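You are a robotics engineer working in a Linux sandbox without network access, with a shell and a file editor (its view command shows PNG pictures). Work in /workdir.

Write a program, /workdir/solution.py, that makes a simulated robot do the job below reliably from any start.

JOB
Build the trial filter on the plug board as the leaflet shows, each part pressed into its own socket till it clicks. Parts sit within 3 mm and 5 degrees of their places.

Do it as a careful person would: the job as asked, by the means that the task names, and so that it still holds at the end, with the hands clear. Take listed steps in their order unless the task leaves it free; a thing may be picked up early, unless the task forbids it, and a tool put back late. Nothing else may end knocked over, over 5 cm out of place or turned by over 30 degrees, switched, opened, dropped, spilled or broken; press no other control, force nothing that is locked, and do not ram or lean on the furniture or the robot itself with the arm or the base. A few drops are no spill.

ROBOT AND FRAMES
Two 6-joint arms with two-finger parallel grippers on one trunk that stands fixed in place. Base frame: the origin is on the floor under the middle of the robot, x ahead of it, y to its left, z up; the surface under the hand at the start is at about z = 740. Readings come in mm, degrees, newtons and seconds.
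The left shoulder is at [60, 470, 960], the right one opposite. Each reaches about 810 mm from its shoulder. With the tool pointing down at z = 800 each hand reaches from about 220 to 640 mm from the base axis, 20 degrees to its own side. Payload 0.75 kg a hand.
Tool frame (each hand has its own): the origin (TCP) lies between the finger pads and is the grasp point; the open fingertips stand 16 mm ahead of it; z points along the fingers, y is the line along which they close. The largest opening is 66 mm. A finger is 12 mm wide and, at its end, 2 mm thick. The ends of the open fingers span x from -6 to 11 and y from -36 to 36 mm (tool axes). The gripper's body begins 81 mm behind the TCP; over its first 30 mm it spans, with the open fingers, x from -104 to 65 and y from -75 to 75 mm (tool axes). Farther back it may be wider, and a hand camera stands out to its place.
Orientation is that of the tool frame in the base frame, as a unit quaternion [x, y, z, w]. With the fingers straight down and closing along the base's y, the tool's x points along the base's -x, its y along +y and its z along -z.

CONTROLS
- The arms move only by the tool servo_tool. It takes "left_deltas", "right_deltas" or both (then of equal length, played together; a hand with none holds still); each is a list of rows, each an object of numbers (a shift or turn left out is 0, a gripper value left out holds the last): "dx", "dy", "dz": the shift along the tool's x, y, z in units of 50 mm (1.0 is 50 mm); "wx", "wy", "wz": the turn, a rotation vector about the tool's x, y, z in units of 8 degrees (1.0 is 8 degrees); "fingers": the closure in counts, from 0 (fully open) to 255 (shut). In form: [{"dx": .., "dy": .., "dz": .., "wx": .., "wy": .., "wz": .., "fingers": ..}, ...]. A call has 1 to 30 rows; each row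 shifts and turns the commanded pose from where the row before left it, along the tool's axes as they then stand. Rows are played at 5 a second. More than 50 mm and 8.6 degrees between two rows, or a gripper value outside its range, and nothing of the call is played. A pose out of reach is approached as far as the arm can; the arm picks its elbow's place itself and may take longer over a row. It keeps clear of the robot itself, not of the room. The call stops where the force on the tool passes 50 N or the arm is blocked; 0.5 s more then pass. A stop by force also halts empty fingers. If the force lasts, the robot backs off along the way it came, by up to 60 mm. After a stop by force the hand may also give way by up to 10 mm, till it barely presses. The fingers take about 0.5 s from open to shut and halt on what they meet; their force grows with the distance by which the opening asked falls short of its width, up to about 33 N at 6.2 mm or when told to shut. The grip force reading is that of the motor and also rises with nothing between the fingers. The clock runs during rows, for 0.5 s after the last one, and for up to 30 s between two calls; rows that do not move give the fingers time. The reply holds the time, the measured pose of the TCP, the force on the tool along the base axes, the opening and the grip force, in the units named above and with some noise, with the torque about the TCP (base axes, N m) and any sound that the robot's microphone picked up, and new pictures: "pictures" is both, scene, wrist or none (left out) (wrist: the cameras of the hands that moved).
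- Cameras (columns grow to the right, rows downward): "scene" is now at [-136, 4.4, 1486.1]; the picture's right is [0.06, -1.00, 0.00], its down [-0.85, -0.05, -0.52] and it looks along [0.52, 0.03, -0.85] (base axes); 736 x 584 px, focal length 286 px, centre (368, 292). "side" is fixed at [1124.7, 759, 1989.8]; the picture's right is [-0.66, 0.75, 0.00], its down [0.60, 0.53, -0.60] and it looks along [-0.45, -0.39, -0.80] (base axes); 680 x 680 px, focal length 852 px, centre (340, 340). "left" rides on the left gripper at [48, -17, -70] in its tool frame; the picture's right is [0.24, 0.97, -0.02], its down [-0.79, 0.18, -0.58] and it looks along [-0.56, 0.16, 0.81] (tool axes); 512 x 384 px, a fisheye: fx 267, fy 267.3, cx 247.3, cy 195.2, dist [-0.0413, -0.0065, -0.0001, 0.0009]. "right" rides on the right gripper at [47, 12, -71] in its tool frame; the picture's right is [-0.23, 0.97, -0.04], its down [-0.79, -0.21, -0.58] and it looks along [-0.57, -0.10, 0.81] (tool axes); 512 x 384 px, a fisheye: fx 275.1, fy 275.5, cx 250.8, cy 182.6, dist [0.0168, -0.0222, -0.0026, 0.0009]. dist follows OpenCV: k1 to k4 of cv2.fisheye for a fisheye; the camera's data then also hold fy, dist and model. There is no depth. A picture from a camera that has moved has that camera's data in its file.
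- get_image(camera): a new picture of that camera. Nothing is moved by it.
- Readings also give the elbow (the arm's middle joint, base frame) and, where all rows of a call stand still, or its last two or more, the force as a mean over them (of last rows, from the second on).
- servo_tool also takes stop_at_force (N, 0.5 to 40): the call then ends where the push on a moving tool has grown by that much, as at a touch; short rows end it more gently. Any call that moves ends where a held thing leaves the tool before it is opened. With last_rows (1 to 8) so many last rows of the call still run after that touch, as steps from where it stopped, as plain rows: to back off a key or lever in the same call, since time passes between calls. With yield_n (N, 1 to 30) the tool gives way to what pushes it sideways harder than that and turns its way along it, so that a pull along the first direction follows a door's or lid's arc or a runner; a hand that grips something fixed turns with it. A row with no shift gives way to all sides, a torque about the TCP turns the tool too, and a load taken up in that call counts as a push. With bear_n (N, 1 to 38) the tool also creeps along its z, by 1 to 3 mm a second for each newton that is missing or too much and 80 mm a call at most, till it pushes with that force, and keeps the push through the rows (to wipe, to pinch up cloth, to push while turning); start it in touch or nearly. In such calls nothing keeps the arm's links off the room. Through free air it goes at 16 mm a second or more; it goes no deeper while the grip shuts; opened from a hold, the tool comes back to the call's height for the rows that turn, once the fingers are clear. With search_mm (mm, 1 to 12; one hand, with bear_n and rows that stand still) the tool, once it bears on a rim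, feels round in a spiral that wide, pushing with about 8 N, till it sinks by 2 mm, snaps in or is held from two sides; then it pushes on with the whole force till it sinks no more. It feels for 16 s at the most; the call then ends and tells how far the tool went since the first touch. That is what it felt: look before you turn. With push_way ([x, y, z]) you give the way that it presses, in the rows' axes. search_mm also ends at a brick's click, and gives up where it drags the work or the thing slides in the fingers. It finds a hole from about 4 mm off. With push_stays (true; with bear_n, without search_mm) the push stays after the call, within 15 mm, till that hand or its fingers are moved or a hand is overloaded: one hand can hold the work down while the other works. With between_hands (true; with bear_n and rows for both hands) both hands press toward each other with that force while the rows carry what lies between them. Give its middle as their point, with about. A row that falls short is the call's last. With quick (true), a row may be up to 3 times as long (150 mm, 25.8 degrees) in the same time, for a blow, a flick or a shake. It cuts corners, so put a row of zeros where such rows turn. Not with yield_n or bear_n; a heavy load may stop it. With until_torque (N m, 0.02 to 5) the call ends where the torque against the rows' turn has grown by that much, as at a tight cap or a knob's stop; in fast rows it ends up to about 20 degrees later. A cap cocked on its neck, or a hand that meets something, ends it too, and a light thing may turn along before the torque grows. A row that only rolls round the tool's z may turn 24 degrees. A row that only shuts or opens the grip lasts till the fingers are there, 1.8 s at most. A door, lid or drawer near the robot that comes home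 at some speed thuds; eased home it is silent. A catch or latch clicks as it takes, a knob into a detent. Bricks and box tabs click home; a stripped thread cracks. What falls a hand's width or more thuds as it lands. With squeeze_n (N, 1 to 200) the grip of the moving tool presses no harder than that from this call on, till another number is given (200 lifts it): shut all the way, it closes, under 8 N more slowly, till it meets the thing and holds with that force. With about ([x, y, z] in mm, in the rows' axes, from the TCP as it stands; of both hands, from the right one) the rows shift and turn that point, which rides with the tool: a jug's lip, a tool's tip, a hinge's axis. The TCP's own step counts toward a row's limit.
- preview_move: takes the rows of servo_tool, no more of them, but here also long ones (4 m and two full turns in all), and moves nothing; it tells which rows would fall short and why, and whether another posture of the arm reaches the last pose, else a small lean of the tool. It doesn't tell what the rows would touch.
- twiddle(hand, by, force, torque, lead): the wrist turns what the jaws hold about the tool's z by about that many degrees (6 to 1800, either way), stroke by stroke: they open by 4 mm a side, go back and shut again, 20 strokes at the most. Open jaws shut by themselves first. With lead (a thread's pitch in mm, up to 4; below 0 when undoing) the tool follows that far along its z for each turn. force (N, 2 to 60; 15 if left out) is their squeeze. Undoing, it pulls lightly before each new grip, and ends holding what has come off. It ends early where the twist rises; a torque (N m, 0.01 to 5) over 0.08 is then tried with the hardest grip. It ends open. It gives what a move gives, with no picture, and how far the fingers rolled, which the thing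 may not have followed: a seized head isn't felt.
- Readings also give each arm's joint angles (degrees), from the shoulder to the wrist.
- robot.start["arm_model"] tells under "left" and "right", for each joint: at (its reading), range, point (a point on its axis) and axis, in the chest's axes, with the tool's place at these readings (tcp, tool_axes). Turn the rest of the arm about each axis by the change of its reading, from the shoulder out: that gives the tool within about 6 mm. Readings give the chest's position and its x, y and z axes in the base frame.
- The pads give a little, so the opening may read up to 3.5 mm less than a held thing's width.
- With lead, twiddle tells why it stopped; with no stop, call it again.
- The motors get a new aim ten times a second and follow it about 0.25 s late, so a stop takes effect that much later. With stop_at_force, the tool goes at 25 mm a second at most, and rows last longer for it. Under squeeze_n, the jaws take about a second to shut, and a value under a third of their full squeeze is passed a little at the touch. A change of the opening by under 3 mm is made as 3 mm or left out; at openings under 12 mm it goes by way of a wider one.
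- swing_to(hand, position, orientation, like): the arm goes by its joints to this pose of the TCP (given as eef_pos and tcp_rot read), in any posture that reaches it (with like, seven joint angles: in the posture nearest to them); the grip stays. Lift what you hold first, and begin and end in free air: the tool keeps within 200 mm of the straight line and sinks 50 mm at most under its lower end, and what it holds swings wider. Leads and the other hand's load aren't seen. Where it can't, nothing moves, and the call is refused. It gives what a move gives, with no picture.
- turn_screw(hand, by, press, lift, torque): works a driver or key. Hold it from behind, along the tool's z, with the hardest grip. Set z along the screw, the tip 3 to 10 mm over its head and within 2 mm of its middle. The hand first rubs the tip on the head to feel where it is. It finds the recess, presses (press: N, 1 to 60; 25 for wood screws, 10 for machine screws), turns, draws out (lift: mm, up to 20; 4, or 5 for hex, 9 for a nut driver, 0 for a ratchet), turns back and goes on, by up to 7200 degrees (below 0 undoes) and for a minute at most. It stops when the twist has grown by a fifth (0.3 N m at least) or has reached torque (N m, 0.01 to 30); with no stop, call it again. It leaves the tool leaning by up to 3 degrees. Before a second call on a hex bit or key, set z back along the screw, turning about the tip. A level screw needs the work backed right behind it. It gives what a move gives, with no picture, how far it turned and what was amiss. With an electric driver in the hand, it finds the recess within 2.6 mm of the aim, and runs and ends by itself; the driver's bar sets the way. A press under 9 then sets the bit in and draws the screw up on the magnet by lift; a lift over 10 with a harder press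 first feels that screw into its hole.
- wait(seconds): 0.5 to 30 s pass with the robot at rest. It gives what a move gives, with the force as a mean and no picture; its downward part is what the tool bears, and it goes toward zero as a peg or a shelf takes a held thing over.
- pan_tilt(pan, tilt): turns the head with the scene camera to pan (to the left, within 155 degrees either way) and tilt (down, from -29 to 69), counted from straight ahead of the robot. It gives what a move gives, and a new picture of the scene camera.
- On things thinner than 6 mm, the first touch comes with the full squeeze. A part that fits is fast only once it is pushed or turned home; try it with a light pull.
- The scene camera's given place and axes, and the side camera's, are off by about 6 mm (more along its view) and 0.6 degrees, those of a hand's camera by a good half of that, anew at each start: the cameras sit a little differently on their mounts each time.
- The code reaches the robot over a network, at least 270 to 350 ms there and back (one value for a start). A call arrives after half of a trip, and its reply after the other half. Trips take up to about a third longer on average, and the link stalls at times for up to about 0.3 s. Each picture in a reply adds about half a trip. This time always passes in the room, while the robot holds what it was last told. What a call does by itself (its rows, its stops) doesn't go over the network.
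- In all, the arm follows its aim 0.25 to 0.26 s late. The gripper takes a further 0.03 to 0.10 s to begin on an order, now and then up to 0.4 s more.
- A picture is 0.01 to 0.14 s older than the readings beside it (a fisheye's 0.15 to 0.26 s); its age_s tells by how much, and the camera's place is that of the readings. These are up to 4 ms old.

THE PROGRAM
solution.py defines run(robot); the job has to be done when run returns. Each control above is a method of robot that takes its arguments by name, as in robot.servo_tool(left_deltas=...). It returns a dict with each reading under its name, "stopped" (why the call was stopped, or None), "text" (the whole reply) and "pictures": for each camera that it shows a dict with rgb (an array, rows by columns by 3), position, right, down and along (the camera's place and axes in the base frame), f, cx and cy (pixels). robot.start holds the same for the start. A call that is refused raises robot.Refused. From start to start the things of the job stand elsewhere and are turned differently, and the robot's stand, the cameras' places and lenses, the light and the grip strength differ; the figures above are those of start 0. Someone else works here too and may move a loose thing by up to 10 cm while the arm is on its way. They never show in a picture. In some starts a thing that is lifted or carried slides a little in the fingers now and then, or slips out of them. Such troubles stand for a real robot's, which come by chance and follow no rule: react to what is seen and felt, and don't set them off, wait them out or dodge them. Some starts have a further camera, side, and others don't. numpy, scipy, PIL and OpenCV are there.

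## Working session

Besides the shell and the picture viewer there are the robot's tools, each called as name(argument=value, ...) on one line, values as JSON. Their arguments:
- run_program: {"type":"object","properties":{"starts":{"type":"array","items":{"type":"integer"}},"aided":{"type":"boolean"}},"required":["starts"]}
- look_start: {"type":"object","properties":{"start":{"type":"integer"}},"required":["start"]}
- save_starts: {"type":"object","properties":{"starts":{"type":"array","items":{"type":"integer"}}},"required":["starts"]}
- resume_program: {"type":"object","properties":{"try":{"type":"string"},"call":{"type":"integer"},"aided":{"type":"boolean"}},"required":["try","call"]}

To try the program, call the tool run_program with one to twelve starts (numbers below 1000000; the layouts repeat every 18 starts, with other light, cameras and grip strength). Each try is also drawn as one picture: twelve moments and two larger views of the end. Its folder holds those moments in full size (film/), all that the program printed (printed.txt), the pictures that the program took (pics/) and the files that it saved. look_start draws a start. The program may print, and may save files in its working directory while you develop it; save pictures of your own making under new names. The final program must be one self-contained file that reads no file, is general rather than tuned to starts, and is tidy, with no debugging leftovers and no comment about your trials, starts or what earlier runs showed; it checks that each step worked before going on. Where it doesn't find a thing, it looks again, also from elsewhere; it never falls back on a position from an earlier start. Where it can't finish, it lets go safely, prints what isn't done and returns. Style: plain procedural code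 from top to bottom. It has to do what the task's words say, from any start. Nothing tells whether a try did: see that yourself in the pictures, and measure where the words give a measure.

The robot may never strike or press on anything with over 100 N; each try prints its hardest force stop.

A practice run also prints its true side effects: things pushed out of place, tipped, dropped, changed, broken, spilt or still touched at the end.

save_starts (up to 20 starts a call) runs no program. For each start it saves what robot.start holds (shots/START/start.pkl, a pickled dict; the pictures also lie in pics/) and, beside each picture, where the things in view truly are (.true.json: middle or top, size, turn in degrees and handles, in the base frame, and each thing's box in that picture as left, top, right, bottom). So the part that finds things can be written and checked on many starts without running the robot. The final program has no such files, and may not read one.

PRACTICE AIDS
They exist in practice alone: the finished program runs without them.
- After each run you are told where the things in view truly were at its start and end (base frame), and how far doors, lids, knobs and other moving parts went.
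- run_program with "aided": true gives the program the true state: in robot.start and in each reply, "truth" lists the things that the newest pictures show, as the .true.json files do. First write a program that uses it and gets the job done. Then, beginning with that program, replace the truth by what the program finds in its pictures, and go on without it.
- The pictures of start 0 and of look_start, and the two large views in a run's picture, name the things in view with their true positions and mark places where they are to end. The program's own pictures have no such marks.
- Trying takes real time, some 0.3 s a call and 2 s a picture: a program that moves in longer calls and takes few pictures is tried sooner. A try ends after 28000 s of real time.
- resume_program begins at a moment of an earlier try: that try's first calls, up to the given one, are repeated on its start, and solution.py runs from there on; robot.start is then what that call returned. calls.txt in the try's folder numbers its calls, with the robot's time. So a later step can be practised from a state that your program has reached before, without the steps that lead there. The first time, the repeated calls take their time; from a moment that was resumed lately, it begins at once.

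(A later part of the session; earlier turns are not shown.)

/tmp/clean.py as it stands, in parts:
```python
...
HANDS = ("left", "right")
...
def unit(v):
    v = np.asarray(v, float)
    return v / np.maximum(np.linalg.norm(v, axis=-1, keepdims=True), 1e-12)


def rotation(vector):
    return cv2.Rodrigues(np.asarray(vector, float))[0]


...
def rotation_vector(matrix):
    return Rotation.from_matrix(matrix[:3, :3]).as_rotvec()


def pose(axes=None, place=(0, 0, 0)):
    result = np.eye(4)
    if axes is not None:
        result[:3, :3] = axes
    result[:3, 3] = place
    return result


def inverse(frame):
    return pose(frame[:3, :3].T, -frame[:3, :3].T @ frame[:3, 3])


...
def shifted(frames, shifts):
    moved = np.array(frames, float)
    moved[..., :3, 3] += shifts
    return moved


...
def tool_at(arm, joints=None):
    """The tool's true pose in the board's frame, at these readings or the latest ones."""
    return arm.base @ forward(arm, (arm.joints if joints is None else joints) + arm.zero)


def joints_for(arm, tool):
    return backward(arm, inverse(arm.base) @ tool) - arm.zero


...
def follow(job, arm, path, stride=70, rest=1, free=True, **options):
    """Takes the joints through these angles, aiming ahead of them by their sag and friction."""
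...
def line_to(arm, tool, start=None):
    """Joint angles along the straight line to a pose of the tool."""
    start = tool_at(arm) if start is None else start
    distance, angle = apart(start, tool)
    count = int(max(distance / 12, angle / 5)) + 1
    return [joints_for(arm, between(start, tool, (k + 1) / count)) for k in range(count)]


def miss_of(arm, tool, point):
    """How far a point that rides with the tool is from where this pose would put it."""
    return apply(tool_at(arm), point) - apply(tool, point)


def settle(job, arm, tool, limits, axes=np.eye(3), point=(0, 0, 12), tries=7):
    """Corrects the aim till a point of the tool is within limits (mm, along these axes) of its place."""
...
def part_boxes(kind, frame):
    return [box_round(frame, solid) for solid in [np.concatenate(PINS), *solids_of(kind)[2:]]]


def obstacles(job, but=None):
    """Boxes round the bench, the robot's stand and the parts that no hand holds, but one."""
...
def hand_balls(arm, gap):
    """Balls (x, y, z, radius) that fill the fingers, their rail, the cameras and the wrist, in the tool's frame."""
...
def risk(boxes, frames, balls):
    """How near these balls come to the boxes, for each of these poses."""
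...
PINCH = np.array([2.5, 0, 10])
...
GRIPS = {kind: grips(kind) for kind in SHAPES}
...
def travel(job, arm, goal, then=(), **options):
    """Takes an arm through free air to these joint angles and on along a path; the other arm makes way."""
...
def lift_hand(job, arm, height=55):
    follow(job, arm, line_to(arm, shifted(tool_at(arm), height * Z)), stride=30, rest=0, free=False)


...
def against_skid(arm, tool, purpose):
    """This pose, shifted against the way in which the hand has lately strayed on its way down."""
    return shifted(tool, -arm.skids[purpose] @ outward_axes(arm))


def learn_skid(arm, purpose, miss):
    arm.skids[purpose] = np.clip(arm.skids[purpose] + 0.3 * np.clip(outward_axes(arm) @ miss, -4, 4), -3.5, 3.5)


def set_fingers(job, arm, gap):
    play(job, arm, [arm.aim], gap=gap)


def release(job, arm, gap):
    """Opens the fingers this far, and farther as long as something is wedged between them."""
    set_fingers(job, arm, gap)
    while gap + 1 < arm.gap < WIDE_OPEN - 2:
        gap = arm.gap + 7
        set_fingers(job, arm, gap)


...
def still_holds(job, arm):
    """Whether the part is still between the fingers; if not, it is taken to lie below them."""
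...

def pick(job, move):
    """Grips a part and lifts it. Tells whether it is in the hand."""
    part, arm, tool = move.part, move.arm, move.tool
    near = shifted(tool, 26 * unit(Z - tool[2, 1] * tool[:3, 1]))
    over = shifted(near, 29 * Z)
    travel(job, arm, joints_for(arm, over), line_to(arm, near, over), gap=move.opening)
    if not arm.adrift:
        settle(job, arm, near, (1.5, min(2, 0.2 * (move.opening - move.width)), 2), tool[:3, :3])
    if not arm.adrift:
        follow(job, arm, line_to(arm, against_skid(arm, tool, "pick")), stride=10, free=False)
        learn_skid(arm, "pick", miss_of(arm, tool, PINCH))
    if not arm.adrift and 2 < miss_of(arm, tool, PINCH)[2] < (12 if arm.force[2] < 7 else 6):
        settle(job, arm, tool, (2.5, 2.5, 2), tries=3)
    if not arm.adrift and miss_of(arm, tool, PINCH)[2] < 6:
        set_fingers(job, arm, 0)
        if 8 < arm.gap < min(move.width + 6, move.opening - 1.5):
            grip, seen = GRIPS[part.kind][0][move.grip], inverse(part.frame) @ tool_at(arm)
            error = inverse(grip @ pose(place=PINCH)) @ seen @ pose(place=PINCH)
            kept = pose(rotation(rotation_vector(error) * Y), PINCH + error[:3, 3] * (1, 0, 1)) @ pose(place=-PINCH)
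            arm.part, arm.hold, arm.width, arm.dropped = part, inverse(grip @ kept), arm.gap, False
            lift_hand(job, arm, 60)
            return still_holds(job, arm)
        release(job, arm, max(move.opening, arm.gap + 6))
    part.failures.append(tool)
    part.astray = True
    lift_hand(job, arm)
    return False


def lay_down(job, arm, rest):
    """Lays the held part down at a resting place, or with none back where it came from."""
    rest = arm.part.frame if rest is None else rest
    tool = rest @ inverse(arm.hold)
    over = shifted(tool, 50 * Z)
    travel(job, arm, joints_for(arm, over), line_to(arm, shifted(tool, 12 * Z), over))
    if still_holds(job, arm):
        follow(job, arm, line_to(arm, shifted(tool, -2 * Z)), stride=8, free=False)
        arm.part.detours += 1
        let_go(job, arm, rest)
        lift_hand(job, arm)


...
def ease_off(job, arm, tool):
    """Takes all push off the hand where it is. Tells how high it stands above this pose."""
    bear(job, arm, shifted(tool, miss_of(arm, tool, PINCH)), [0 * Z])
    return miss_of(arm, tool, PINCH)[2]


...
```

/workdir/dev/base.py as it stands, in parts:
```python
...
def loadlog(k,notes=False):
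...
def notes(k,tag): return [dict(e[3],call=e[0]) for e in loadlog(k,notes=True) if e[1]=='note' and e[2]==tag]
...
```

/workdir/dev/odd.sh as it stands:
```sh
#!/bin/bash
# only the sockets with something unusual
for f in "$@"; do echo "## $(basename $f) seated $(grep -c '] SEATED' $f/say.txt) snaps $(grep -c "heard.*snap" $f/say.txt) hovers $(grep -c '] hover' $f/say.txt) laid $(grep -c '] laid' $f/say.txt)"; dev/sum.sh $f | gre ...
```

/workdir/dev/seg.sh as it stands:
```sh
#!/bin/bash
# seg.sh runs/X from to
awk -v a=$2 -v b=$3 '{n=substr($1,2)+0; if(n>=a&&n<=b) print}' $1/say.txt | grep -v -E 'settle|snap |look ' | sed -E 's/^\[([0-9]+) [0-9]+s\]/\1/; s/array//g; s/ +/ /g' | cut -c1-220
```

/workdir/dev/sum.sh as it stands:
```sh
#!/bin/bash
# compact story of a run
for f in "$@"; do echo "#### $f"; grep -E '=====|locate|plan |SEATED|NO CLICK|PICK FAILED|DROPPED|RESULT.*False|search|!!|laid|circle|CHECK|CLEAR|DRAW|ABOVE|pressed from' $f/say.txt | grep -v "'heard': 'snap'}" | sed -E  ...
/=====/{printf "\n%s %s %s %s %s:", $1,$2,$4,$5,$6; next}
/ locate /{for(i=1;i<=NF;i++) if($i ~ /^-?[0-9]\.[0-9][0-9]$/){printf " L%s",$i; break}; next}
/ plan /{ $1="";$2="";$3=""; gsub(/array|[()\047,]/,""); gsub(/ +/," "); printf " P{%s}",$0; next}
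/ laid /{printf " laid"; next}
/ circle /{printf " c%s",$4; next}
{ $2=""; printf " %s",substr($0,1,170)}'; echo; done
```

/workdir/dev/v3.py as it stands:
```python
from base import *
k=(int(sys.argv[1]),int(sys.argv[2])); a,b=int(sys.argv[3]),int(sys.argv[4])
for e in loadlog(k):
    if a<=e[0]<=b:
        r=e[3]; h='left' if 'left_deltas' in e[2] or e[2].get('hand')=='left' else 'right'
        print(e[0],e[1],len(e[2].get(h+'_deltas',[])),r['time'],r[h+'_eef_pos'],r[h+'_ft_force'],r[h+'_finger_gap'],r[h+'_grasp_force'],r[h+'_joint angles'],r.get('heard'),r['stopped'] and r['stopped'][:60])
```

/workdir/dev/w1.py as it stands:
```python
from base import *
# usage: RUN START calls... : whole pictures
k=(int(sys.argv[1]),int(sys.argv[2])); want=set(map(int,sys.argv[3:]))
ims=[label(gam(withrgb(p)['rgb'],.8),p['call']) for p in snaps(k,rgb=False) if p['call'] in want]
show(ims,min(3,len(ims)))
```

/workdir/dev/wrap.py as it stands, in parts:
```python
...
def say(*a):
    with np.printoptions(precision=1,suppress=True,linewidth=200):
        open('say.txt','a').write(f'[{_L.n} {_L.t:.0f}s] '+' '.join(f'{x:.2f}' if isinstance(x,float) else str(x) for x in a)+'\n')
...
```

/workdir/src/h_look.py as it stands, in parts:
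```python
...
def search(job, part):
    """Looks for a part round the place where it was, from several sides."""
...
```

run_program(starts=[90,91,97,98,99,101,102,103,106])

```text
start 90: the program ran to its end; ended at 1590 s after 622 calls; force stops 0; side effects: none; picture: runs/023_start90/film.png
truly, at the start (base frame, mm): fuse plug middle [323.0, -105.0, 749.0], turned -90.0 degrees; large choke middle [481.0, -290.0, 749.0], turned -82.0 degrees; small choke middle [334.0, 401.0, 749.0], turned 122.0 degrees; line link middle [243.0, 550.0, 749.0], turned 3.0 degrees; neutral link middle [638.0, -251.0, 749.0], turned -30.0 degrees; large choke middle [635.0, 494.0, 749.0], turned 34.0 degrees; small choke middle [468.0, 473.0, 774.0], turned -179.0 degrees; neutral link middle [257.0, -1.0, 749.0], turned -14.0 degrees; earth link middle [693.0, 383.0, 749.0], turned 128.0 degrees; ferrite plug middle [557.0, -108.0, 749.0], turned 38.0 degrees; earth link middle [275.0, 193.0, 749.0], turned 151.0 degrees; earth link middle [416.0, 619.0, 749.0], turned -162.0 degrees; varistor plug middle [573.0, 91.0, 749.0], turned 155.0 degrees; resistor plug middle [311.0, 626.0, 749.0], turned 89.0 degrees; film capacitor middle [501.0, -101.0, 749.0], turned -108.0 degrees; film capacitor middle [483.0, 404.0, 749.0], turned -11.0 degrees
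truly, at the end (base frame, mm): fuse plug middle [515.0, 328.0, 771.0], turned 90.0 degrees; large choke middle [383.0, 208.0, 783.0], turned -90.0 degrees; small choke middle [383.0, 88.0, 779.0], turned 90.0 degrees; line link middle [515.0, -32.0, 773.0], turned 90.0 degrees; neutral link middle [383.0, 328.0, 773.0], turned -90.0 degrees; large choke middle [515.0, 209.0, 784.0], turned 90.0 degrees; small choke middle [515.0, 88.0, 779.0], turned -90.0 degrees; neutral link middle [383.0, -32.0, 773.0], turned 90.0 degrees; earth link middle [337.0, -32.0, 773.0], turned 90.0 degrees; ferrite plug middle [337.0, 209.0, 774.0], turned 90.0 degrees; earth link middle [337.0, 89.0, 774.0], turned 90.0 degrees; earth link middle [337.0, 328.0, 773.0], turned -90.0 degrees; varistor plug middle [449.0, 293.0, 779.0], turned 0.0 degrees; resistor plug middle [449.0, 244.0, 772.0], turned 0.0 degrees; film capacitor middle [449.0, 173.0, 779.0], turned 0.0 degrees; film capacitor middle [449.0, 52.0, 778.0], turned 0.0 degrees
calls 622 pics 105 real 1398s cpu 114s

start 91: the program ran to its end; ended at 1575 s after 618 calls; force stops 0; side effects: none; picture: runs/023_start91/film.png
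truly, at the start (base frame, mm): fuse plug middle [522.0, -448.0, 756.0], turned 65.0 degrees; large choke middle [693.0, -242.0, 756.0], turned -5.0 degrees; small choke middle [679.0, 361.0, 756.0], turned 72.0 degrees; line link middle [604.0, 51.0, 756.0], turned 78.0 degrees; neutral link middle [333.0, -251.0, 756.0], turned -164.0 degrees; large choke middle [560.0, 247.0, 756.0], turned -10.0 degrees; small choke middle [527.0, 441.0, 756.0], turned -133.0 degrees; neutral link middle [372.0, -306.0, 775.0], turned -174.0 degrees; earth link middle [591.0, 330.0, 756.0], turned 123.0 degrees; ferrite plug middle [612.0, -146.0, 756.0], turned -71.0 degrees; earth link middle [354.0, 504.0, 756.0], turned -119.0 degrees; earth link middle [298.0, 260.0, 756.0], turned 84.0 degrees; varistor plug middle [604.0, -62.0, 756.0], turned -84.0 degrees; resistor plug middle [420.0, 481.0, 756.0], turned 5.0 degrees; film capacitor middle [287.0, -311.0, 756.0], turned 11.0 degrees; film capacitor middle [233.0, 285.0, 756.0], turned 167.0 degrees
truly, at the end (base frame, mm): fuse plug middle [491.0, 198.0, 778.0], turned 96.0 degrees; large choke middle [372.0, 65.0, 790.0], turned 96.0 degrees; small choke middle [515.0, -41.0, 786.0], turned 96.0 degrees; line link middle [528.0, -161.0, 780.0], turned 96.0 degrees; neutral link middle [359.0, 185.0, 781.0], turned 96.0 degrees; large choke middle [503.0, 79.0, 790.0], turned 96.0 degrees; small choke middle [384.0, -54.0, 786.0], turned 96.0 degrees; neutral link middle [396.0, -174.0, 780.0], turned 96.0 degrees; earth link middle [350.0, -179.0, 780.0], turned -84.0 degrees; ferrite plug middle [326.0, 60.0, 781.0], turned 96.0 degrees; earth link middle [313.0, 180.0, 780.0], turned -84.0 degrees; earth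 link middle [338.0, -59.0, 780.0], turned 96.0 degrees; varistor plug middle [428.0, 155.0, 786.0], turned 6.0 degrees; resistor plug middle [433.0, 108.0, 779.0], turned 6.0 degrees; film capacitor middle [453.0, -84.0, 784.0], turned -174.0 degrees; film capacitor middle [441.0, 36.0, 784.0], turned 6.0 degrees
calls 618 pics 108 real 1375s cpu 107s

start 97: the program ran to its end; ended at 1497 s after 573 calls; force stops 0; side effects: none; picture: runs/023_start97/film.png
truly, at the start (base frame, mm): fuse plug middle [310.0, -272.0, 754.0], turned 164.0 degrees; large choke middle [285.0, -138.0, 754.0], turned -158.0 degrees; small choke middle [285.0, 499.0, 754.0], turned 62.0 degrees; line link middle [721.0, 304.0, 754.0], turned -8.0 degrees; neutral link middle [438.0, -421.0, 754.0], turned -12.0 degrees; large choke middle [382.0, 483.0, 754.0], turned -124.0 degrees; small choke middle [255.0, 326.0, 754.0], turned 177.0 degrees; neutral link middle [372.0, -201.0, 754.0], turned 74.0 degrees; earth link middle [708.0, 425.0, 754.0], turned -171.0 degrees; ferrite plug middle [354.0, -378.0, 754.0], turned -170.0 degrees; earth link middle [561.0, 509.0, 754.0], turned -37.0 degrees; earth link middle [468.0, 561.0, 754.0], turned 87.0 degrees; varistor plug middle [486.0, -196.0, 754.0], turned -126.0 degrees; resistor plug middle [261.0, 408.0, 754.0], turned 114.0 degrees; film capacitor middle [302.0, -5.0, 754.0], turned -162.0 degrees; film capacitor middle [632.0, 298.0, 754.0], turned -61.0 degrees
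truly, at the end (base frame, mm): fuse plug middle [518.0, 245.0, 777.0], turned 94.0 degrees; large choke middle [395.0, 116.0, 789.0], turned 94.0 degrees; small choke middle [535.0, 5.0, 784.0], turned 94.0 degrees; line link middle [543.0, -115.0, 779.0], turned 94.0 degrees; neutral link middle [387.0, 235.0, 778.0], turned -86.0 degrees; large choke middle [527.0, 125.0, 789.0], turned 94.0 degrees; small choke middle [403.0, -5.0, 784.0], turned 94.0 degrees; neutral link middle [411.0, -124.0, 778.0], turned 94.0 degrees; earth link middle [357.0, -7.0, 778.0], turned 94.0 degrees; ferrite plug middle [349.0, 113.0, 779.0], turned 94.0 degrees; earth link middle [366.0, -127.0, 778.0], turned 94.0 degrees; earth link middle [341.0, 232.0, 778.0], turned 94.0 degrees; varistor plug middle [455.0, 204.0, 785.0], turned 4.0 degrees; resistor plug middle [458.0, 156.0, 777.0], turned 4.0 degrees; film capacitor middle [463.0, 84.0, 783.0], turned 4.0 degrees; film capacitor middle [471.0, -36.0, 783.0], turned 4.0 degrees
calls 573 pics 104 real 1323s cpu 110s

start 98: the program ran to its end; ended at 1591 s after 659 calls; force stops 0; side effects: none; picture: runs/023_start98/film.png
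truly, at the start (base frame, mm): fuse plug middle [769.0, -426.0, 757.0], turned 152.0 degrees; large choke middle [502.0, -525.0, 757.0], turned -16.0 degrees; small choke middle [344.0, 59.0, 757.0], turned 149.0 degrees; line link middle [722.0, 325.0, 757.0], turned 169.0 degrees; neutral link middle [302.0, -255.0, 757.0], turned -72.0 degrees; large choke middle [479.0, 475.0, 757.0], turned -109.0 degrees; small choke middle [429.0, 240.0, 757.0], turned -117.0 degrees; neutral link middle [395.0, -462.0, 757.0], turned 49.0 degrees; earth link middle [331.0, 340.0, 757.0], turned 85.0 degrees; ferrite plug middle [303.0, -129.0, 757.0], turned -65.0 degrees; earth link middle [329.0, 145.0, 757.0], turned -8.0 degrees; earth link middle [641.0, 51.0, 757.0], turned 145.0 degrees; varistor plug middle [632.0, -104.0, 757.0], turned -3.0 degrees; resistor plug middle [342.0, 245.0, 757.0], turned -141.0 degrees; film capacitor middle [392.0, -275.0, 757.0], turned 64.0 degrees; film capacitor middle [527.0, 224.0, 759.0], turned 44.0 degrees
truly, at the end (base frame, mm): fuse plug middle [584.0, 146.0, 780.0], turned 85.0 degrees; large choke middle [442.0, 38.0, 792.0], turned 85.0 degrees; small choke middle [564.0, -93.0, 787.0], turned 85.0 degrees; line link middle [554.0, -213.0, 781.0], turned 85.0 degrees; neutral link middle [422.0, -202.0, 782.0], turned 85.0 degrees; large choke middle [574.0, 27.0, 792.0], turned 85.0 degrees; small choke middle [432.0, -83.0, 787.0], turned 85.0 degrees; neutral link middle [452.0, 157.0, 782.0], turned 85.0 degrees; earth link middle [377.0, -198.0, 781.0], turned 85.0 degrees; ferrite plug middle [396.0, 41.0, 782.0], turned 85.0 degrees; earth link middle [406.0, 161.0, 782.0], turned 85.0 degrees; earth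 link middle [386.0, -78.0, 781.0], turned 85.0 degrees; varistor plug middle [515.0, 116.0, 787.0], turned -5.0 degrees; resistor plug middle [511.0, 68.0, 779.0], turned -5.0 degrees; film capacitor middle [505.0, -4.0, 786.0], turned -5.0 degrees; film capacitor middle [495.0, -124.0, 786.0], turned 175.0 degrees
calls 659 pics 107 real 1426s cpu 116s

start 99: the program ran to its end; ended at 1579 s after 667 calls; force stops 0; side effects: none; picture: runs/023_start99/film.png
truly, at the start (base frame, mm): fuse plug middle [608.0, -211.0, 753.0], turned -110.0 degrees; large choke middle [433.0, -427.0, 753.0], turned -28.0 degrees; small choke middle [284.0, 231.0, 753.0], turned -42.0 degrees; line link middle [242.0, 116.0, 753.0], turned 47.0 degrees; neutral link middle [516.0, -435.0, 753.0], turned -174.0 degrees; large choke middle [333.0, 478.0, 753.0], turned 166.0 degrees; small choke middle [492.0, 515.0, 753.0], turned -16.0 degrees; neutral link middle [367.0, -452.0, 753.0], turned 67.0 degrees; earth link middle [313.0, 280.0, 753.0], turned -103.0 degrees; ferrite plug middle [533.0, -256.0, 753.0], turned 67.0 degrees; earth link middle [614.0, 231.0, 753.0], turned -178.0 degrees; earth link middle [508.0, 254.0, 753.0], turned -112.0 degrees; varistor plug middle [231.0, -262.0, 753.0], turned 86.0 degrees; resistor plug middle [597.0, 103.0, 753.0], turned -2.0 degrees; film capacitor middle [256.0, -113.0, 753.0], turned -23.0 degrees; film capacitor middle [400.0, 438.0, 753.0], turned 47.0 degrees
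truly, at the end (base frame, mm): fuse plug middle [525.0, 189.0, 775.0], turned 88.0 degrees; large choke middle [522.0, 69.0, 788.0], turned 88.0 degrees; small choke middle [386.0, -47.0, 783.0], turned 88.0 degrees; line link middle [515.0, -171.0, 777.0], turned 88.0 degrees; neutral link middle [393.0, 193.0, 777.0], turned -92.0 degrees; large choke middle [390.0, 73.0, 788.0], turned 88.0 degrees; small choke middle [518.0, -52.0, 783.0], turned 88.0 degrees; neutral link middle [383.0, -168.0, 777.0], turned 88.0 degrees; earth link middle [337.0, -166.0, 777.0], turned -92.0 degrees; ferrite plug middle [344.0, 74.0, 778.0], turned 88.0 degrees; earth link middle [347.0, 194.0, 777.0], turned -92.0 degrees; earth link middle [340.0, -46.0, 777.0], turned 88.0 degrees; varistor plug middle [458.0, 155.0, 783.0], turned -2.0 degrees; resistor plug middle [456.0, 107.0, 776.0], turned -2.0 degrees; film capacitor middle [454.0, 35.0, 782.0], turned -2.0 degrees; film capacitor middle [451.0, -85.0, 782.0], turned -2.0 degrees
calls 667 pics 104 real 1410s cpu 111s

start 101: the program ran to its end; ended at 1539 s after 598 calls; force stops 0; side effects: none; picture: runs/023_start101/film.png
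truly, at the start (base frame, mm): fuse plug middle [726.0, -377.0, 757.0], turned 135.0 degrees; large choke middle [572.0, -483.0, 757.0], turned 18.0 degrees; small choke middle [236.0, 304.0, 757.0], turned -179.0 degrees; line link middle [287.0, 92.0, 757.0], turned -159.0 degrees; neutral link middle [382.0, -474.0, 757.0], turned -49.0 degrees; large choke middle [614.0, 177.0, 757.0], turned -112.0 degrees; small choke middle [705.0, 286.0, 757.0], turned 59.0 degrees; neutral link middle [636.0, -463.0, 757.0], turned -41.0 degrees; earth link middle [624.0, 326.0, 757.0], turned -120.0 degrees; ferrite plug middle [299.0, -166.0, 757.0], turned 141.0 degrees; earth link middle [261.0, 164.0, 757.0], turned -79.0 degrees; earth link middle [463.0, 252.0, 757.0], turned -62.0 degrees; varistor plug middle [719.0, -282.0, 757.0], turned 12.0 degrees; resistor plug middle [289.0, 16.0, 757.0], turned -44.0 degrees; film capacitor middle [593.0, -266.0, 757.0], turned -84.0 degrees; film capacitor middle [368.0, 432.0, 757.0], turned 28.0 degrees
truly, at the end (base frame, mm): fuse plug middle [520.0, 174.0, 779.0], turned 97.0 degrees; large choke middle [403.0, 39.0, 792.0], turned 97.0 degrees; small choke middle [418.0, -81.0, 787.0], turned 97.0 degrees; line link middle [564.0, -183.0, 781.0], turned 97.0 degrees; neutral link middle [389.0, 158.0, 781.0], turned 97.0 degrees; large choke middle [534.0, 55.0, 792.0], turned 97.0 degrees; small choke middle [549.0, -65.0, 787.0], turned 97.0 degrees; neutral link middle [433.0, -200.0, 781.0], turned 97.0 degrees; earth link middle [387.0, -205.0, 781.0], turned 97.0 degrees; ferrite plug middle [358.0, 33.0, 782.0], turned 97.0 degrees; earth link middle [372.0, -86.0, 781.0], turned 97.0 degrees; earth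 link middle [343.0, 152.0, 781.0], turned 97.0 degrees; varistor plug middle [458.0, 130.0, 787.0], turned 7.0 degrees; resistor plug middle [464.0, 82.0, 779.0], turned 7.0 degrees; film capacitor middle [473.0, 11.0, 786.0], turned 7.0 degrees; film capacitor middle [487.0, -108.0, 786.0], turned -173.0 degrees
calls 598 pics 103 real 1340s cpu 106s

start 102: the program ran to its end; ended at 1596 s after 643 calls; force stops 0; side effects: none; picture: runs/023_start102/film.png
truly, at the start (base frame, mm): fuse plug middle [292.0, -455.0, 755.0], turned 80.0 degrees; large choke middle [411.0, -407.0, 755.0], turned -58.0 degrees; small choke middle [582.0, 155.0, 755.0], turned -44.0 degrees; line link middle [456.0, 506.0, 755.0], turned 21.0 degrees; neutral link middle [394.0, -461.0, 755.0], turned 75.0 degrees; large choke middle [692.0, 383.0, 755.0], turned 121.0 degrees; small choke middle [294.0, 484.0, 755.0], turned -81.0 degrees; neutral link middle [606.0, -273.0, 755.0], turned -130.0 degrees; earth link middle [374.0, 538.0, 755.0], turned 93.0 degrees; ferrite plug middle [297.0, -212.0, 755.0], turned -28.0 degrees; earth link middle [292.0, 278.0, 755.0], turned 30.0 degrees; earth link middle [373.0, 474.0, 755.0], turned -28.0 degrees; varistor plug middle [323.0, -397.0, 755.0], turned -82.0 degrees; resistor plug middle [523.0, 272.0, 755.0], turned -107.0 degrees; film capacitor middle [578.0, -403.0, 755.0], turned 136.0 degrees; film capacitor middle [527.0, 495.0, 755.0], turned 54.0 degrees
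truly, at the end (base frame, mm): fuse plug middle [515.0, 207.0, 777.0], turned 89.0 degrees; large choke middle [512.0, 87.0, 789.0], turned 89.0 degrees; small choke middle [378.0, -30.0, 785.0], turned 89.0 degrees; line link middle [507.0, -154.0, 779.0], turned 89.0 degrees; neutral link middle [383.0, 209.0, 779.0], turned 89.0 degrees; large choke middle [380.0, 89.0, 790.0], turned 89.0 degrees; small choke middle [510.0, -34.0, 785.0], turned 89.0 degrees; neutral link middle [375.0, -151.0, 779.0], turned 89.0 degrees; earth link middle [329.0, -150.0, 780.0], turned 89.0 degrees; ferrite plug middle [334.0, 90.0, 780.0], turned 89.0 degrees; earth link middle [332.0, -30.0, 779.0], turned 89.0 degrees; earth link middle [337.0, 210.0, 779.0], turned -91.0 degrees; varistor plug middle [448.0, 172.0, 785.0], turned -1.0 degrees; resistor plug middle [447.0, 124.0, 778.0], turned -1.0 degrees; film capacitor middle [445.0, 52.0, 784.0], turned -1.0 degrees; film capacitor middle [443.0, -68.0, 784.0], turned -1.0 degrees
calls 643 pics 105 real 1400s cpu 112s

start 103: the program ran to its end; ended at 1577 s after 609 calls; force stops 0; side effects: none; picture: runs/023_start103/film.png
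truly, at the start (base frame, mm): fuse plug middle [608.0, -248.0, 752.0], turned 152.0 degrees; large choke middle [704.0, -435.0, 752.0], turned 63.0 degrees; small choke middle [720.0, 375.0, 752.0], turned -122.0 degrees; line link middle [599.0, 424.0, 752.0], turned 53.0 degrees; neutral link middle [391.0, -277.0, 752.0], turned -175.0 degrees; large choke middle [697.0, 227.0, 752.0], turned 90.0 degrees; small choke middle [334.0, 389.0, 752.0], turned 70.0 degrees; neutral link middle [293.0, -208.0, 752.0], turned 167.0 degrees; earth link middle [482.0, 415.0, 752.0], turned -2.0 degrees; ferrite plug middle [304.0, -283.0, 752.0], turned 60.0 degrees; earth link middle [255.0, 94.0, 752.0], turned 70.0 degrees; earth link middle [517.0, 243.0, 752.0], turned 67.0 degrees; varistor plug middle [478.0, -276.0, 752.0], turned -102.0 degrees; resistor plug middle [611.0, 222.0, 752.0], turned -95.0 degrees; film capacitor middle [296.0, -493.0, 752.0], turned 73.0 degrees; film capacitor middle [441.0, 242.0, 752.0], turned 102.0 degrees
truly, at the end (base frame, mm): fuse plug middle [529.0, 157.0, 775.0], turned 91.0 degrees; large choke middle [531.0, 38.0, 787.0], turned 91.0 degrees; small choke middle [533.0, -84.0, 782.0], turned 91.0 degrees; line link middle [535.0, -204.0, 777.0], turned 91.0 degrees; neutral link middle [403.0, -206.0, 777.0], turned 91.0 degrees; large choke middle [399.0, 35.0, 787.0], turned 91.0 degrees; small choke middle [401.0, -86.0, 783.0], turned 91.0 degrees; neutral link middle [397.0, 155.0, 777.0], turned 91.0 degrees; earth link middle [357.0, -206.0, 776.0], turned -89.0 degrees; ferrite plug middle [353.0, 34.0, 779.0], turned 91.0 degrees; earth link middle [351.0, 154.0, 777.0], turned 91.0 degrees; earth link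 middle [355.0, -86.0, 776.0], turned 91.0 degrees; varistor plug middle [463.0, 120.0, 783.0], turned 1.0 degrees; resistor plug middle [464.0, 72.0, 775.0], turned 1.0 degrees; film capacitor middle [467.0, -120.0, 781.0], turned -179.0 degrees; film capacitor middle [465.0, 0.0, 781.0], turned 1.0 degrees
calls 609 pics 104 real 1392s cpu 107s

start 106: the program ran to its end; ended at 1510 s after 599 calls; force stops 1, the hardest at 62 N; side effects: none; picture: runs/023_start106/film.png
truly, at the start (base frame, mm): fuse plug middle [451.0, -404.0, 751.0], turned -120.0 degrees; large choke middle [358.0, -371.0, 751.0], turned 79.0 degrees; small choke middle [241.0, 342.0, 751.0], turned 58.0 degrees; line link middle [626.0, 570.0, 751.0], turned -91.0 degrees; neutral link middle [657.0, -184.0, 751.0], turned 54.0 degrees; large choke middle [501.0, 556.0, 751.0], turned -135.0 degrees; small choke middle [377.0, 606.0, 751.0], turned -121.0 degrees; neutral link middle [520.0, -410.0, 751.0], turned 33.0 degrees; earth link middle [252.0, 428.0, 751.0], turned -45.0 degrees; ferrite plug middle [259.0, -130.0, 751.0], turned -17.0 degrees; earth link middle [245.0, 520.0, 751.0], turned -156.0 degrees; earth link middle [244.0, 474.0, 751.0], turned 125.0 degrees; varistor plug middle [556.0, -312.0, 751.0], turned 156.0 degrees; resistor plug middle [617.0, 381.0, 751.0], turned -161.0 degrees; film capacitor middle [239.0, -21.0, 751.0], turned -31.0 degrees; film capacitor middle [619.0, 454.0, 751.0], turned 91.0 degrees
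truly, at the end (base frame, mm): fuse plug middle [495.0, 280.0, 773.0], turned 90.0 degrees; large choke middle [362.0, 161.0, 785.0], turned 90.0 degrees; small choke middle [361.0, 40.0, 781.0], turned 90.0 degrees; line link middle [492.0, -80.0, 775.0], turned 90.0 degrees; neutral link middle [360.0, -80.0, 775.0], turned 90.0 degrees; large choke middle [494.0, 160.0, 785.0], turned 90.0 degrees; small choke middle [493.0, 40.0, 781.0], turned 90.0 degrees; neutral link middle [363.0, 281.0, 775.0], turned -90.0 degrees; earth link middle [314.0, -79.0, 775.0], turned -90.0 degrees; ferrite plug middle [316.0, 161.0, 776.0], turned -90.0 degrees; earth link middle [315.0, 41.0, 775.0], turned -90.0 degrees; earth link middle [317.0, 281.0, 775.0], turned -90.0 degrees; varistor plug middle [429.0, 244.0, 781.0], turned 0.0 degrees; resistor plug middle [428.0, 196.0, 773.0], turned 0.0 degrees; film capacitor middle [428.0, 124.0, 779.0], turned 0.0 degrees; film capacitor middle [427.0, 4.0, 779.0], turned 0.0 degrees
calls 599 pics 106 real 1364s cpu 115s
```

```bash
cd /workdir && W=330 dev/odd.sh runs/023_*; python3 - <<'E'
import glob,re,numpy as np
R={}
for f in glob.glob('/workdir/runs/023_*/say.txt'):
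    for l in open(f):
        m=re.search(r'in place (.*) \[(.*)\]',l)
        if m: R.setdefault(m.group(1),[]).append(max(map(float,m.group(2).split())))
print({k:(len(v),round(min(v))) for k,v in R.items()})
E
```

```text
## 023_start101 seated 20 snaps 20 hovers 20 laid 18
## 023_start102 seated 20 snaps 20 hovers 20 laid 19
## 023_start103 seated 20 snaps 20 hovers 20 laid 18
## 023_start106 seated 20 snaps 20 hovers 20 laid 17
[404 1041s] 14 film capacitor: L0.92 P{ left 27 46 0.4 1.3 [-128. -104.]} [412 !! {'stopped': 'stopped in row 1 left hand: the force on the tool passed its limit at 62 N the readings are from after the stop; the commanded pose is now the m [412 PICK FAILED [415 search film capacitor 0.78 [ 50.3 -161.7 -16.5] [418 search inspect 
## 023_start90 seated 20 snaps 20 hovers 20 laid 18
## 023_start91 seated 20 snaps 20 hovers 20 laid 17
[128 364s] 3 line link: L0.91 P{ left 33 42 1.9 2.7 [-104. -16.]} [135 PICK FAILED [137 search line link 0.74 [-97.3 137.1 -16.5] [140 search inspect line link 0.90 [-97. , 137.6, -16.7], [ 0., 1., -0.] P{ left 41 46 0.1 0.9 [-60. -16.]} laid L0.90 P{ right 72 46 0.2 0.3 False} [162 SEATED
## 023_start97 seated 20 snaps 20 hovers 20 laid 16
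## 023_start98 seated 20 snaps 20 hovers 20 laid 17
[241 623s] 7 neutral link: L0.93 P{ right 45 46 0.1 0.8 [127. -96.]} [248 PICK FAILED [250 search neutral link 0.85 [ 182.2 -183.9 -16.5] [253 search inspect neutral link 0.92 [ 182.8, -183.7, -16.7], [ 0., 1., -0.] P{ right 45 46 0.1 0.8 [127. -96.]} laid L0.89 P{ right 72 46 0.2 0.3 False} [278 SEATED
[377 940s] 17 4.7 nF: L0.80 P{ right 35 40 0.8 2.2 [ 124. -100.]} laid L0.83 P{ left 68 46 0.2 0.9 False} c1.50 [408 NO CLICK -2.81 [419 ABOVE [ 0.6 -0.7 5.7] 21.90 [-3.9 -4.3 3.1] [423 pressed from above 22.10 True [425 SEATED
## 023_start99 seated 20 snaps 20 hovers 20 laid 17
[128 353s] 3 line link: L0.81 P{ right 64 46 0.2 0.6 False} [147 NO CLICK -3.96 [152 ABOVE [-1.6 0.7 7.2] 21.80 [ 1.9 -2.3 5.7] [156 pressed from above 21.80 True [158 SEATEDTraceback (most recent call last):
  File "<stdin>", line 6, in <module>
ValueError: max() iterable argument is empty
```

```bash
cd /workdir && grep -E "in place .*\[\]" runs/023_*/say.txt | cut -c1-100| head; python3 - <<'E'
import glob,re,numpy as np
R={}
for f in glob.glob('/workdir/runs/023_*/say.txt'):
    for l in open(f):
        m=re.search(r'in place (.*) \[(.+)\]',l)
        if m: R.setdefault(m.group(1),[]).append(max(map(float,m.group(2).split())))
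print({k:(len(v),np.sort(v)[:3].round().tolist()) for k,v in R.items()})
E
dev/seg.sh runs/023_start106 404 425 | cut -c1-170; grep "survey film" runs/023_start106/say.txt; cd dev; python3 v3.py 23 106 406 414; python3 w1.py 23 106 406 415
```

```text
runs/023_start102/say.txt:[640 1587s] in place earth link []
runs/023_start103/say.txt:[606 1568s] in place line link []
runs/023_start90/say.txt:[254 686s] in place neutral link []
runs/023_start90/say.txt:[619 1582s] in place fuse []
runs/023_start91/say.txt:[615 1567s] in place line link []
runs/023_start97/say.txt:[246 675s] in place line link []
runs/023_start97/say.txt:[569 1486s] in place neutral link []
runs/023_start97/say.txt:[570 1490s] in place earth link []
runs/023_start98/say.txt:[656 1583s] in place earth link []
runs/023_start99/say.txt:[663 1569s] in place ferrite []
{'small choke': (36, [45.0, 52.0, 60.0]), 'fuse': (18, [28.0, 30.0, 33.0]), 'large choke': (36, [56.0, 58.0, 60.0]), 'line link': (18, [41.0, 49.0, 50.0]), 'neutral link': (36, [39.0, 45.0, 47.0]), '1 nF capacitor': (18, [55.0, 58.0, 65.0]), '4.7 nF capacitor': (18, [60.0, 62.0, 62.0]), 'film capacitor': (18, [71.0, 71.0, 74.0]), 'resistor': (9, [62.0, 64.0, 66.0]), 'varistor': (9, [64.0, 69.0, 70.0]), 'ferrite': (9, [58.0, 59.0, 61.0]), 'earth link': (27, [48.0, 51.0, 53.0])}
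404 SEATED
404 ===== 14 film capacitor
405 locate film capacitor 0.92 [ 0.2 -0.1 -0. -0. 0. 0.1]
405 plan ('left', 27, 46, 0.4, 1.3, ([-128., -104.]))
407 reached [ 0.6 -0.8 3.6] [-5.5 -2.2 5.7]
411 shut 0.00 34.00 [-0.3 3.6 -1.8]
412 !! {'stopped': 'stopped in row 1 (left hand): the force on the tool passed its limit at 62 N (the readings are from after the stop); the commanded pose is now the mea
412 PICK FAILED
415 search film capacitor 0.78 [ 50.3 -161.7 -16.5]
418 search inspect film capacitor 0.92 (([ 50.8, -161.9, -16.6]), ([ 0., 1., -0.]))
418 plan ('left', 43, 40, 0.6, 1.4, ([-128., -104.]))
420 reached [-1.7 -0.6 0. ] [-1.2 -1.7 3.4]
421 shut 33.00 34.00 [-1.5 -0.7 -0.1]
424 laid [0.8 0.3 0.9]
[41 129s] survey film capacitor 0.81 [ 113.2 -182.   -16.5]
[41 129s] survey film capacitor 0.79 [-355.2  179.   -16.5]
406 servo_tool 6 1050.2 [237.1, -12.2, 780.2] [-1.3, 2.7, 1.1] 46.1 0.0 [57.7, 40.2, 0.0, 94.0, 52.9, 42.7, 73.9] None None
407 servo_tool 5 1052.2 [237.0, -14.2, 757.5] [-2.1, 5.5, 5.7] 45.4 0.1 [57.7, 43.5, 0.0, 93.4, 55.9, 41.1, 69.9] None None
408 servo_tool 2 1053.5 [237.2, -14.6, 757.3] [-4.4, 7.8, 8.9] 45.1 0.2 [57.7, 43.6, 0.0, 93.3, 56.2, 41.1, 69.1] None None
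409 servo_tool 2 1054.7 [237.8, -16.1, 756.6] [-5.5, 10.6, 15.1] 43.8 0.1 [57.8, 43.7, 0.0, 93.2, 56.5, 40.8, 68.6] None None
410 servo_tool 2 1055.9 [237.6, -16.3, 756.6] [-3.4, 5.0, 17.6] 44.2 0.1 [57.8, 43.7, 0.0, 93.2, 56.6, 40.8, 68.7] None None
411 servo_tool 1 1057.3 [241.2, -13.4, 752.2] [2.5, -1.2, 10.3] 0.0 16.4 [57.4, 44.1, 0.0, 93.3, 56.3, 40.3, 69.9] None None
412 servo_tool 1 1058.6 [228.4, -5.4, 753.2] [-1.3, 0.9, 1.1] 26.9 0.1 [57.8, 43.5, 0.0, 94.4, 54.9, 42.7, 70.2] None stopped in row 1 (left hand): the force on the tool passed i
413 swing_to 0 1059.6 [228.4, -5.0, 753.0] [-0.6, 1.0, 0.3] 26.9 0.1 [57.8, 43.5, 0.0, 94.4, 54.7, 42.7, 70.5] None None
414 servo_tool 5 1061.5 [229.4, -5.3, 807.8] [2.0, -3.9, -3.0] 26.9 0.0 [57.8, 36.2, 0.0, 95.0, 49.5, 46.4, 77.9] None None
```

View /workdir/m.png

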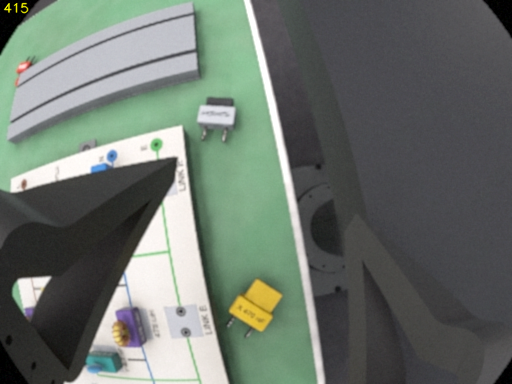

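```bash
cd /workdir && cat > dev/x5.py <<'E'
from t17 import *
k=(23,106); A=notes(k,'arms')[0]; arms=[SimpleNamespace(**a) for a in A['arms']]; arm=arms[0]
st=[s for s in notes(k,'state') if s['call']<=405][-1]
job=SimpleNamespace(arms=arms,racks=A['racks'],leaflet=A['leaflet'],parts=[SimpleNamespace(**p) for p in st['parts']])
B=obstacles(job); names=['table','wall','board','stand','leaflet','s','s','sh','sh','rack','rack']+[p.kind for p in job.parts if p.frame is not None for _ in part_boxes(p.kind,p.frame)]
new=[f for f in notes(k,'fit') if f['call']==418][0]['frame']; B+=part_boxes('film capacitor',new); names+=['MOVED']*3
for e in loadlog(k):
    if e[0] in (406,407,410,411,412):
        arm.joints=np.radians(np.delete(e[3]['left_joint angles'],2)); T=tool_at(arm)
        for gap in ([e[3]['left_finger_gap']] if e[0]!=411 else [0,27,46]):
            r=[(-1.6*np.log(risk([b],T[None],hand_balls(arm,gap))[0]+1e-9),n) for b,n in zip(B,names)]
            print(e[0],gap,T[:3,3],T[:3,1],T[:3,2],[(n,round(float(c),1)) for c,n in sorted(r) if c<9 and n!='film capacitor'])
E
cd dev; python3 x5.py; python3 w1.py 23 106 405 416 417
```

```text
406 46.1 [ 114.64 -184.52   17.14] [-0.51 -0.86  0.01] [ 0.52 -0.32 -0.79] [('stand', 3.3)]
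407 45.4 [ 116.08 -184.01   -6.28] [-0.51 -0.86  0.  ] [ 0.53 -0.32 -0.79] [('stand', 3.1), ('board', 6.9), ('table', 6.9)]
410 44.2 [ 118.47 -183.68   -6.43] [-0.51 -0.86 -0.01] [ 0.54 -0.31 -0.78] [('stand', 3.2), ('table', 6.6), ('board', 7.2)]
411 0 [ 115.32 -179.73  -11.19] [-0.49 -0.87  0.  ] [ 0.53 -0.3  -0.79] [('table', 2.0), ('board', 5.4), ('stand', 5.9)]
411 27 [ 115.32 -179.73  -11.19] [-0.49 -0.87  0.  ] [ 0.53 -0.3  -0.79] [('table', 2.0), ('board', 5.4), ('stand', 5.9)]
411 46 [ 115.32 -179.73  -11.19] [-0.49 -0.87  0.  ] [ 0.53 -0.3  -0.79] [('board', 0.6), ('table', 2.0), ('stand', 5.9)]
412 26.9 [ 107.48 -193.47  -10.8 ] [-0.53 -0.85  0.04] [ 0.5  -0.35 -0.79] [('stand', -2.5), ('table', 1.8), ('board', 5.9)]
```

View /workdir/m.png

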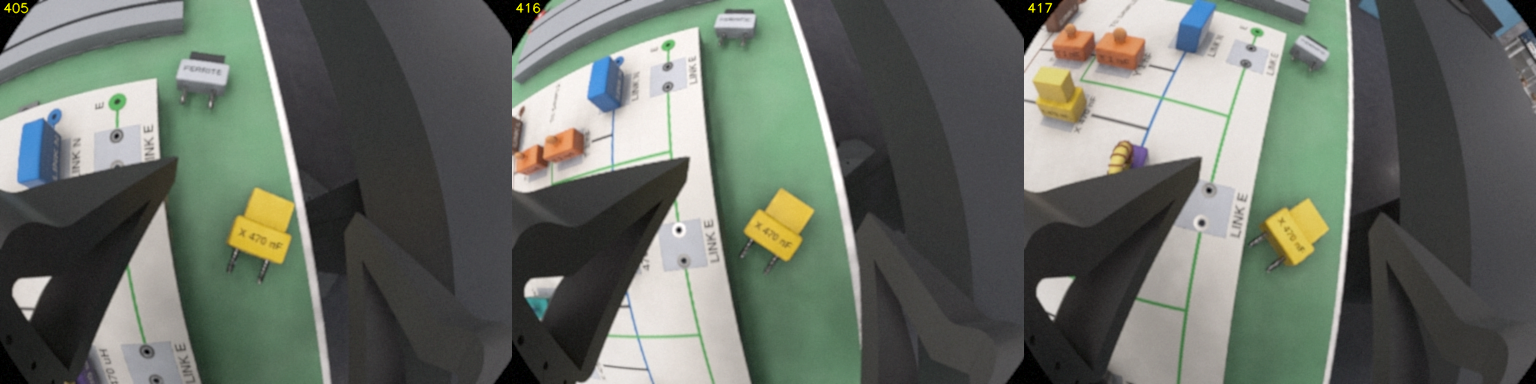

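```bash
cd /workdir && cp -r src src_ctx7_c && python3 - <<'E'
import sys; sys.path.insert(0,'dev')
from edit import edit
s=open('src/i_hands.py').read()
a=s.index('def pick(job, move):'); b=s.index('def lay_down(')
s=s[:a]+'''def reach_for(job, move):
    """Brings the open fingers down round a part. Tells whether they got there."""
    arm, tool = move.arm, move.tool
    near = shifted(tool, 26 * unit(Z - tool[2, 1] * tool[:3, 1]))
    over = shifted(near, 29 * Z)
    travel(job, arm, joints_for(arm, over), line_to(arm, near, over), gap=move.opening)
    if not arm.adrift:
        settle(job, arm, near, (1.5, min(2, 0.2 * (move.opening - move.width)), 2), tool[:3, :3])
    if not arm.adrift:
        follow(job, arm, line_to(arm, against_skid(arm, tool, "pick")), stride=10, free=False)
        learn_skid(arm, "pick", miss_of(arm, tool, PINCH))
    say("reached", miss_of(arm, tool, PINCH), arm.force)
    for _ in range(3):
        if arm.adrift or arm.force[2] > 12 or not 2 < miss_of(arm, tool, PINCH)[2] < (12 if arm.force[2] < 7 else 6):
            break
        settle(job, arm, tool, (2.5, 2.5, 2), tries=1)
    return not arm.adrift and miss_of(arm, tool, PINCH)[2] < 6


def pick(job, move):
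    """Grips a part and lifts it. Tells whether it is in the hand."""
    part, arm = move.part, move.arm
    if reach_for(job, move):
        set_fingers(job, arm, 0)
        say("shut", arm.gap, move.width, miss_of(arm, move.tool, PINCH))
        if 8 < arm.gap < min(move.width + 6, move.opening - 1.5):
            grip, seen = GRIPS[part.kind][0][move.grip], inverse(part.frame) @ tool_at(arm)
            error = inverse(grip @ pose(place=PINCH)) @ seen @ pose(place=PINCH)
            kept = pose(rotation(rotation_vector(error) * Y), PINCH + error[:3, 3] * (1, 0, 1)) @ pose(place=-PINCH)
            arm.part, arm.hold, arm.dropped = part, inverse(grip @ kept), False
            lift_hand(job, arm, 60)
            return still_holds(job, arm)
        if arm.gap > 0.5:
            ease_off(job, arm, move.tool)
            release(job, arm, max(move.opening, arm.gap + 6))
    say("PICK FAILED")
    part.failures.append(move.tool)
    part.astray = True
    lift_hand(job, arm)
    return False


'''+s[b:]
open('src/i_hands.py','w').write(s)
E
grep -n "arm.width\|\.moment\|\"matches\"\|\.lens" src/*.py | cut -c1-150; python3 dev/final.py /tmp/clean.py; grep -n "\.moment\|matches\"" /tmp/clean.py
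python3 - <<'E'
# largest forces at the end of calls, per context
import sys; sys.path.insert(0,'/workdir/dev')
from base import *
out=[]
for d in sorted(glob.glob('runs/02[23]_*')):
    if not os.path.exists(d+'/log.pkl'): continue
    k=(int(d[5:8]),int(d.split('start')[1]))
    for e in loadlog(k):
        f=max(np.linalg.norm(e[3].get(h+'_ft_force',0)) for h in HANDS)
        if f>36: out.append((round(f),k[1],e[0]))
print(sorted(out,reverse=True))
E
```

```text
src/b_kin.py:74:    arm.mount = arm.stated_mount = inverse(tool) @ camera_pose(arm.lens)
src/f_move.py:51:        arm.moment = arm.base[:3, :3] @ reply[arm.name + "_moment"] * 1000
src/f_move.py:180:    picture["gap"], picture["matches"] = arm.gap, count
src/i_hands.py:146:    say("   bear", forces[-1], "miss", miss_of(arm, tool, PINCH), np.degrees(offset(tool_at(arm), tool)[3:]), "F", arm.force, arm.m
src/i_hands.py:147:    note("bear", hand=arm.name, aim=arm.aim, joints=arm.joints, force=arm.force, moment=arm.moment, levers=joint_levers(arm, arm.jo
unused globals {'_'}
UNDEFINED in withdraw {'refusal'}
UNDEFINED in run {'refusal'}
2016 lines; long: []
1118:        arm.moment = arm.base[:3, :3] @ reply[arm.name + "_moment"] * 1000
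1244:    picture["gap"], picture["matches"] = arm.gap, count
[(41, 76, 47), (39, 102, 368), (39, 86, 183), (39, 74, 177), (38, 89, 69), (38, 87, 337), (38, 86, 324), (37, 78, 377)]
```

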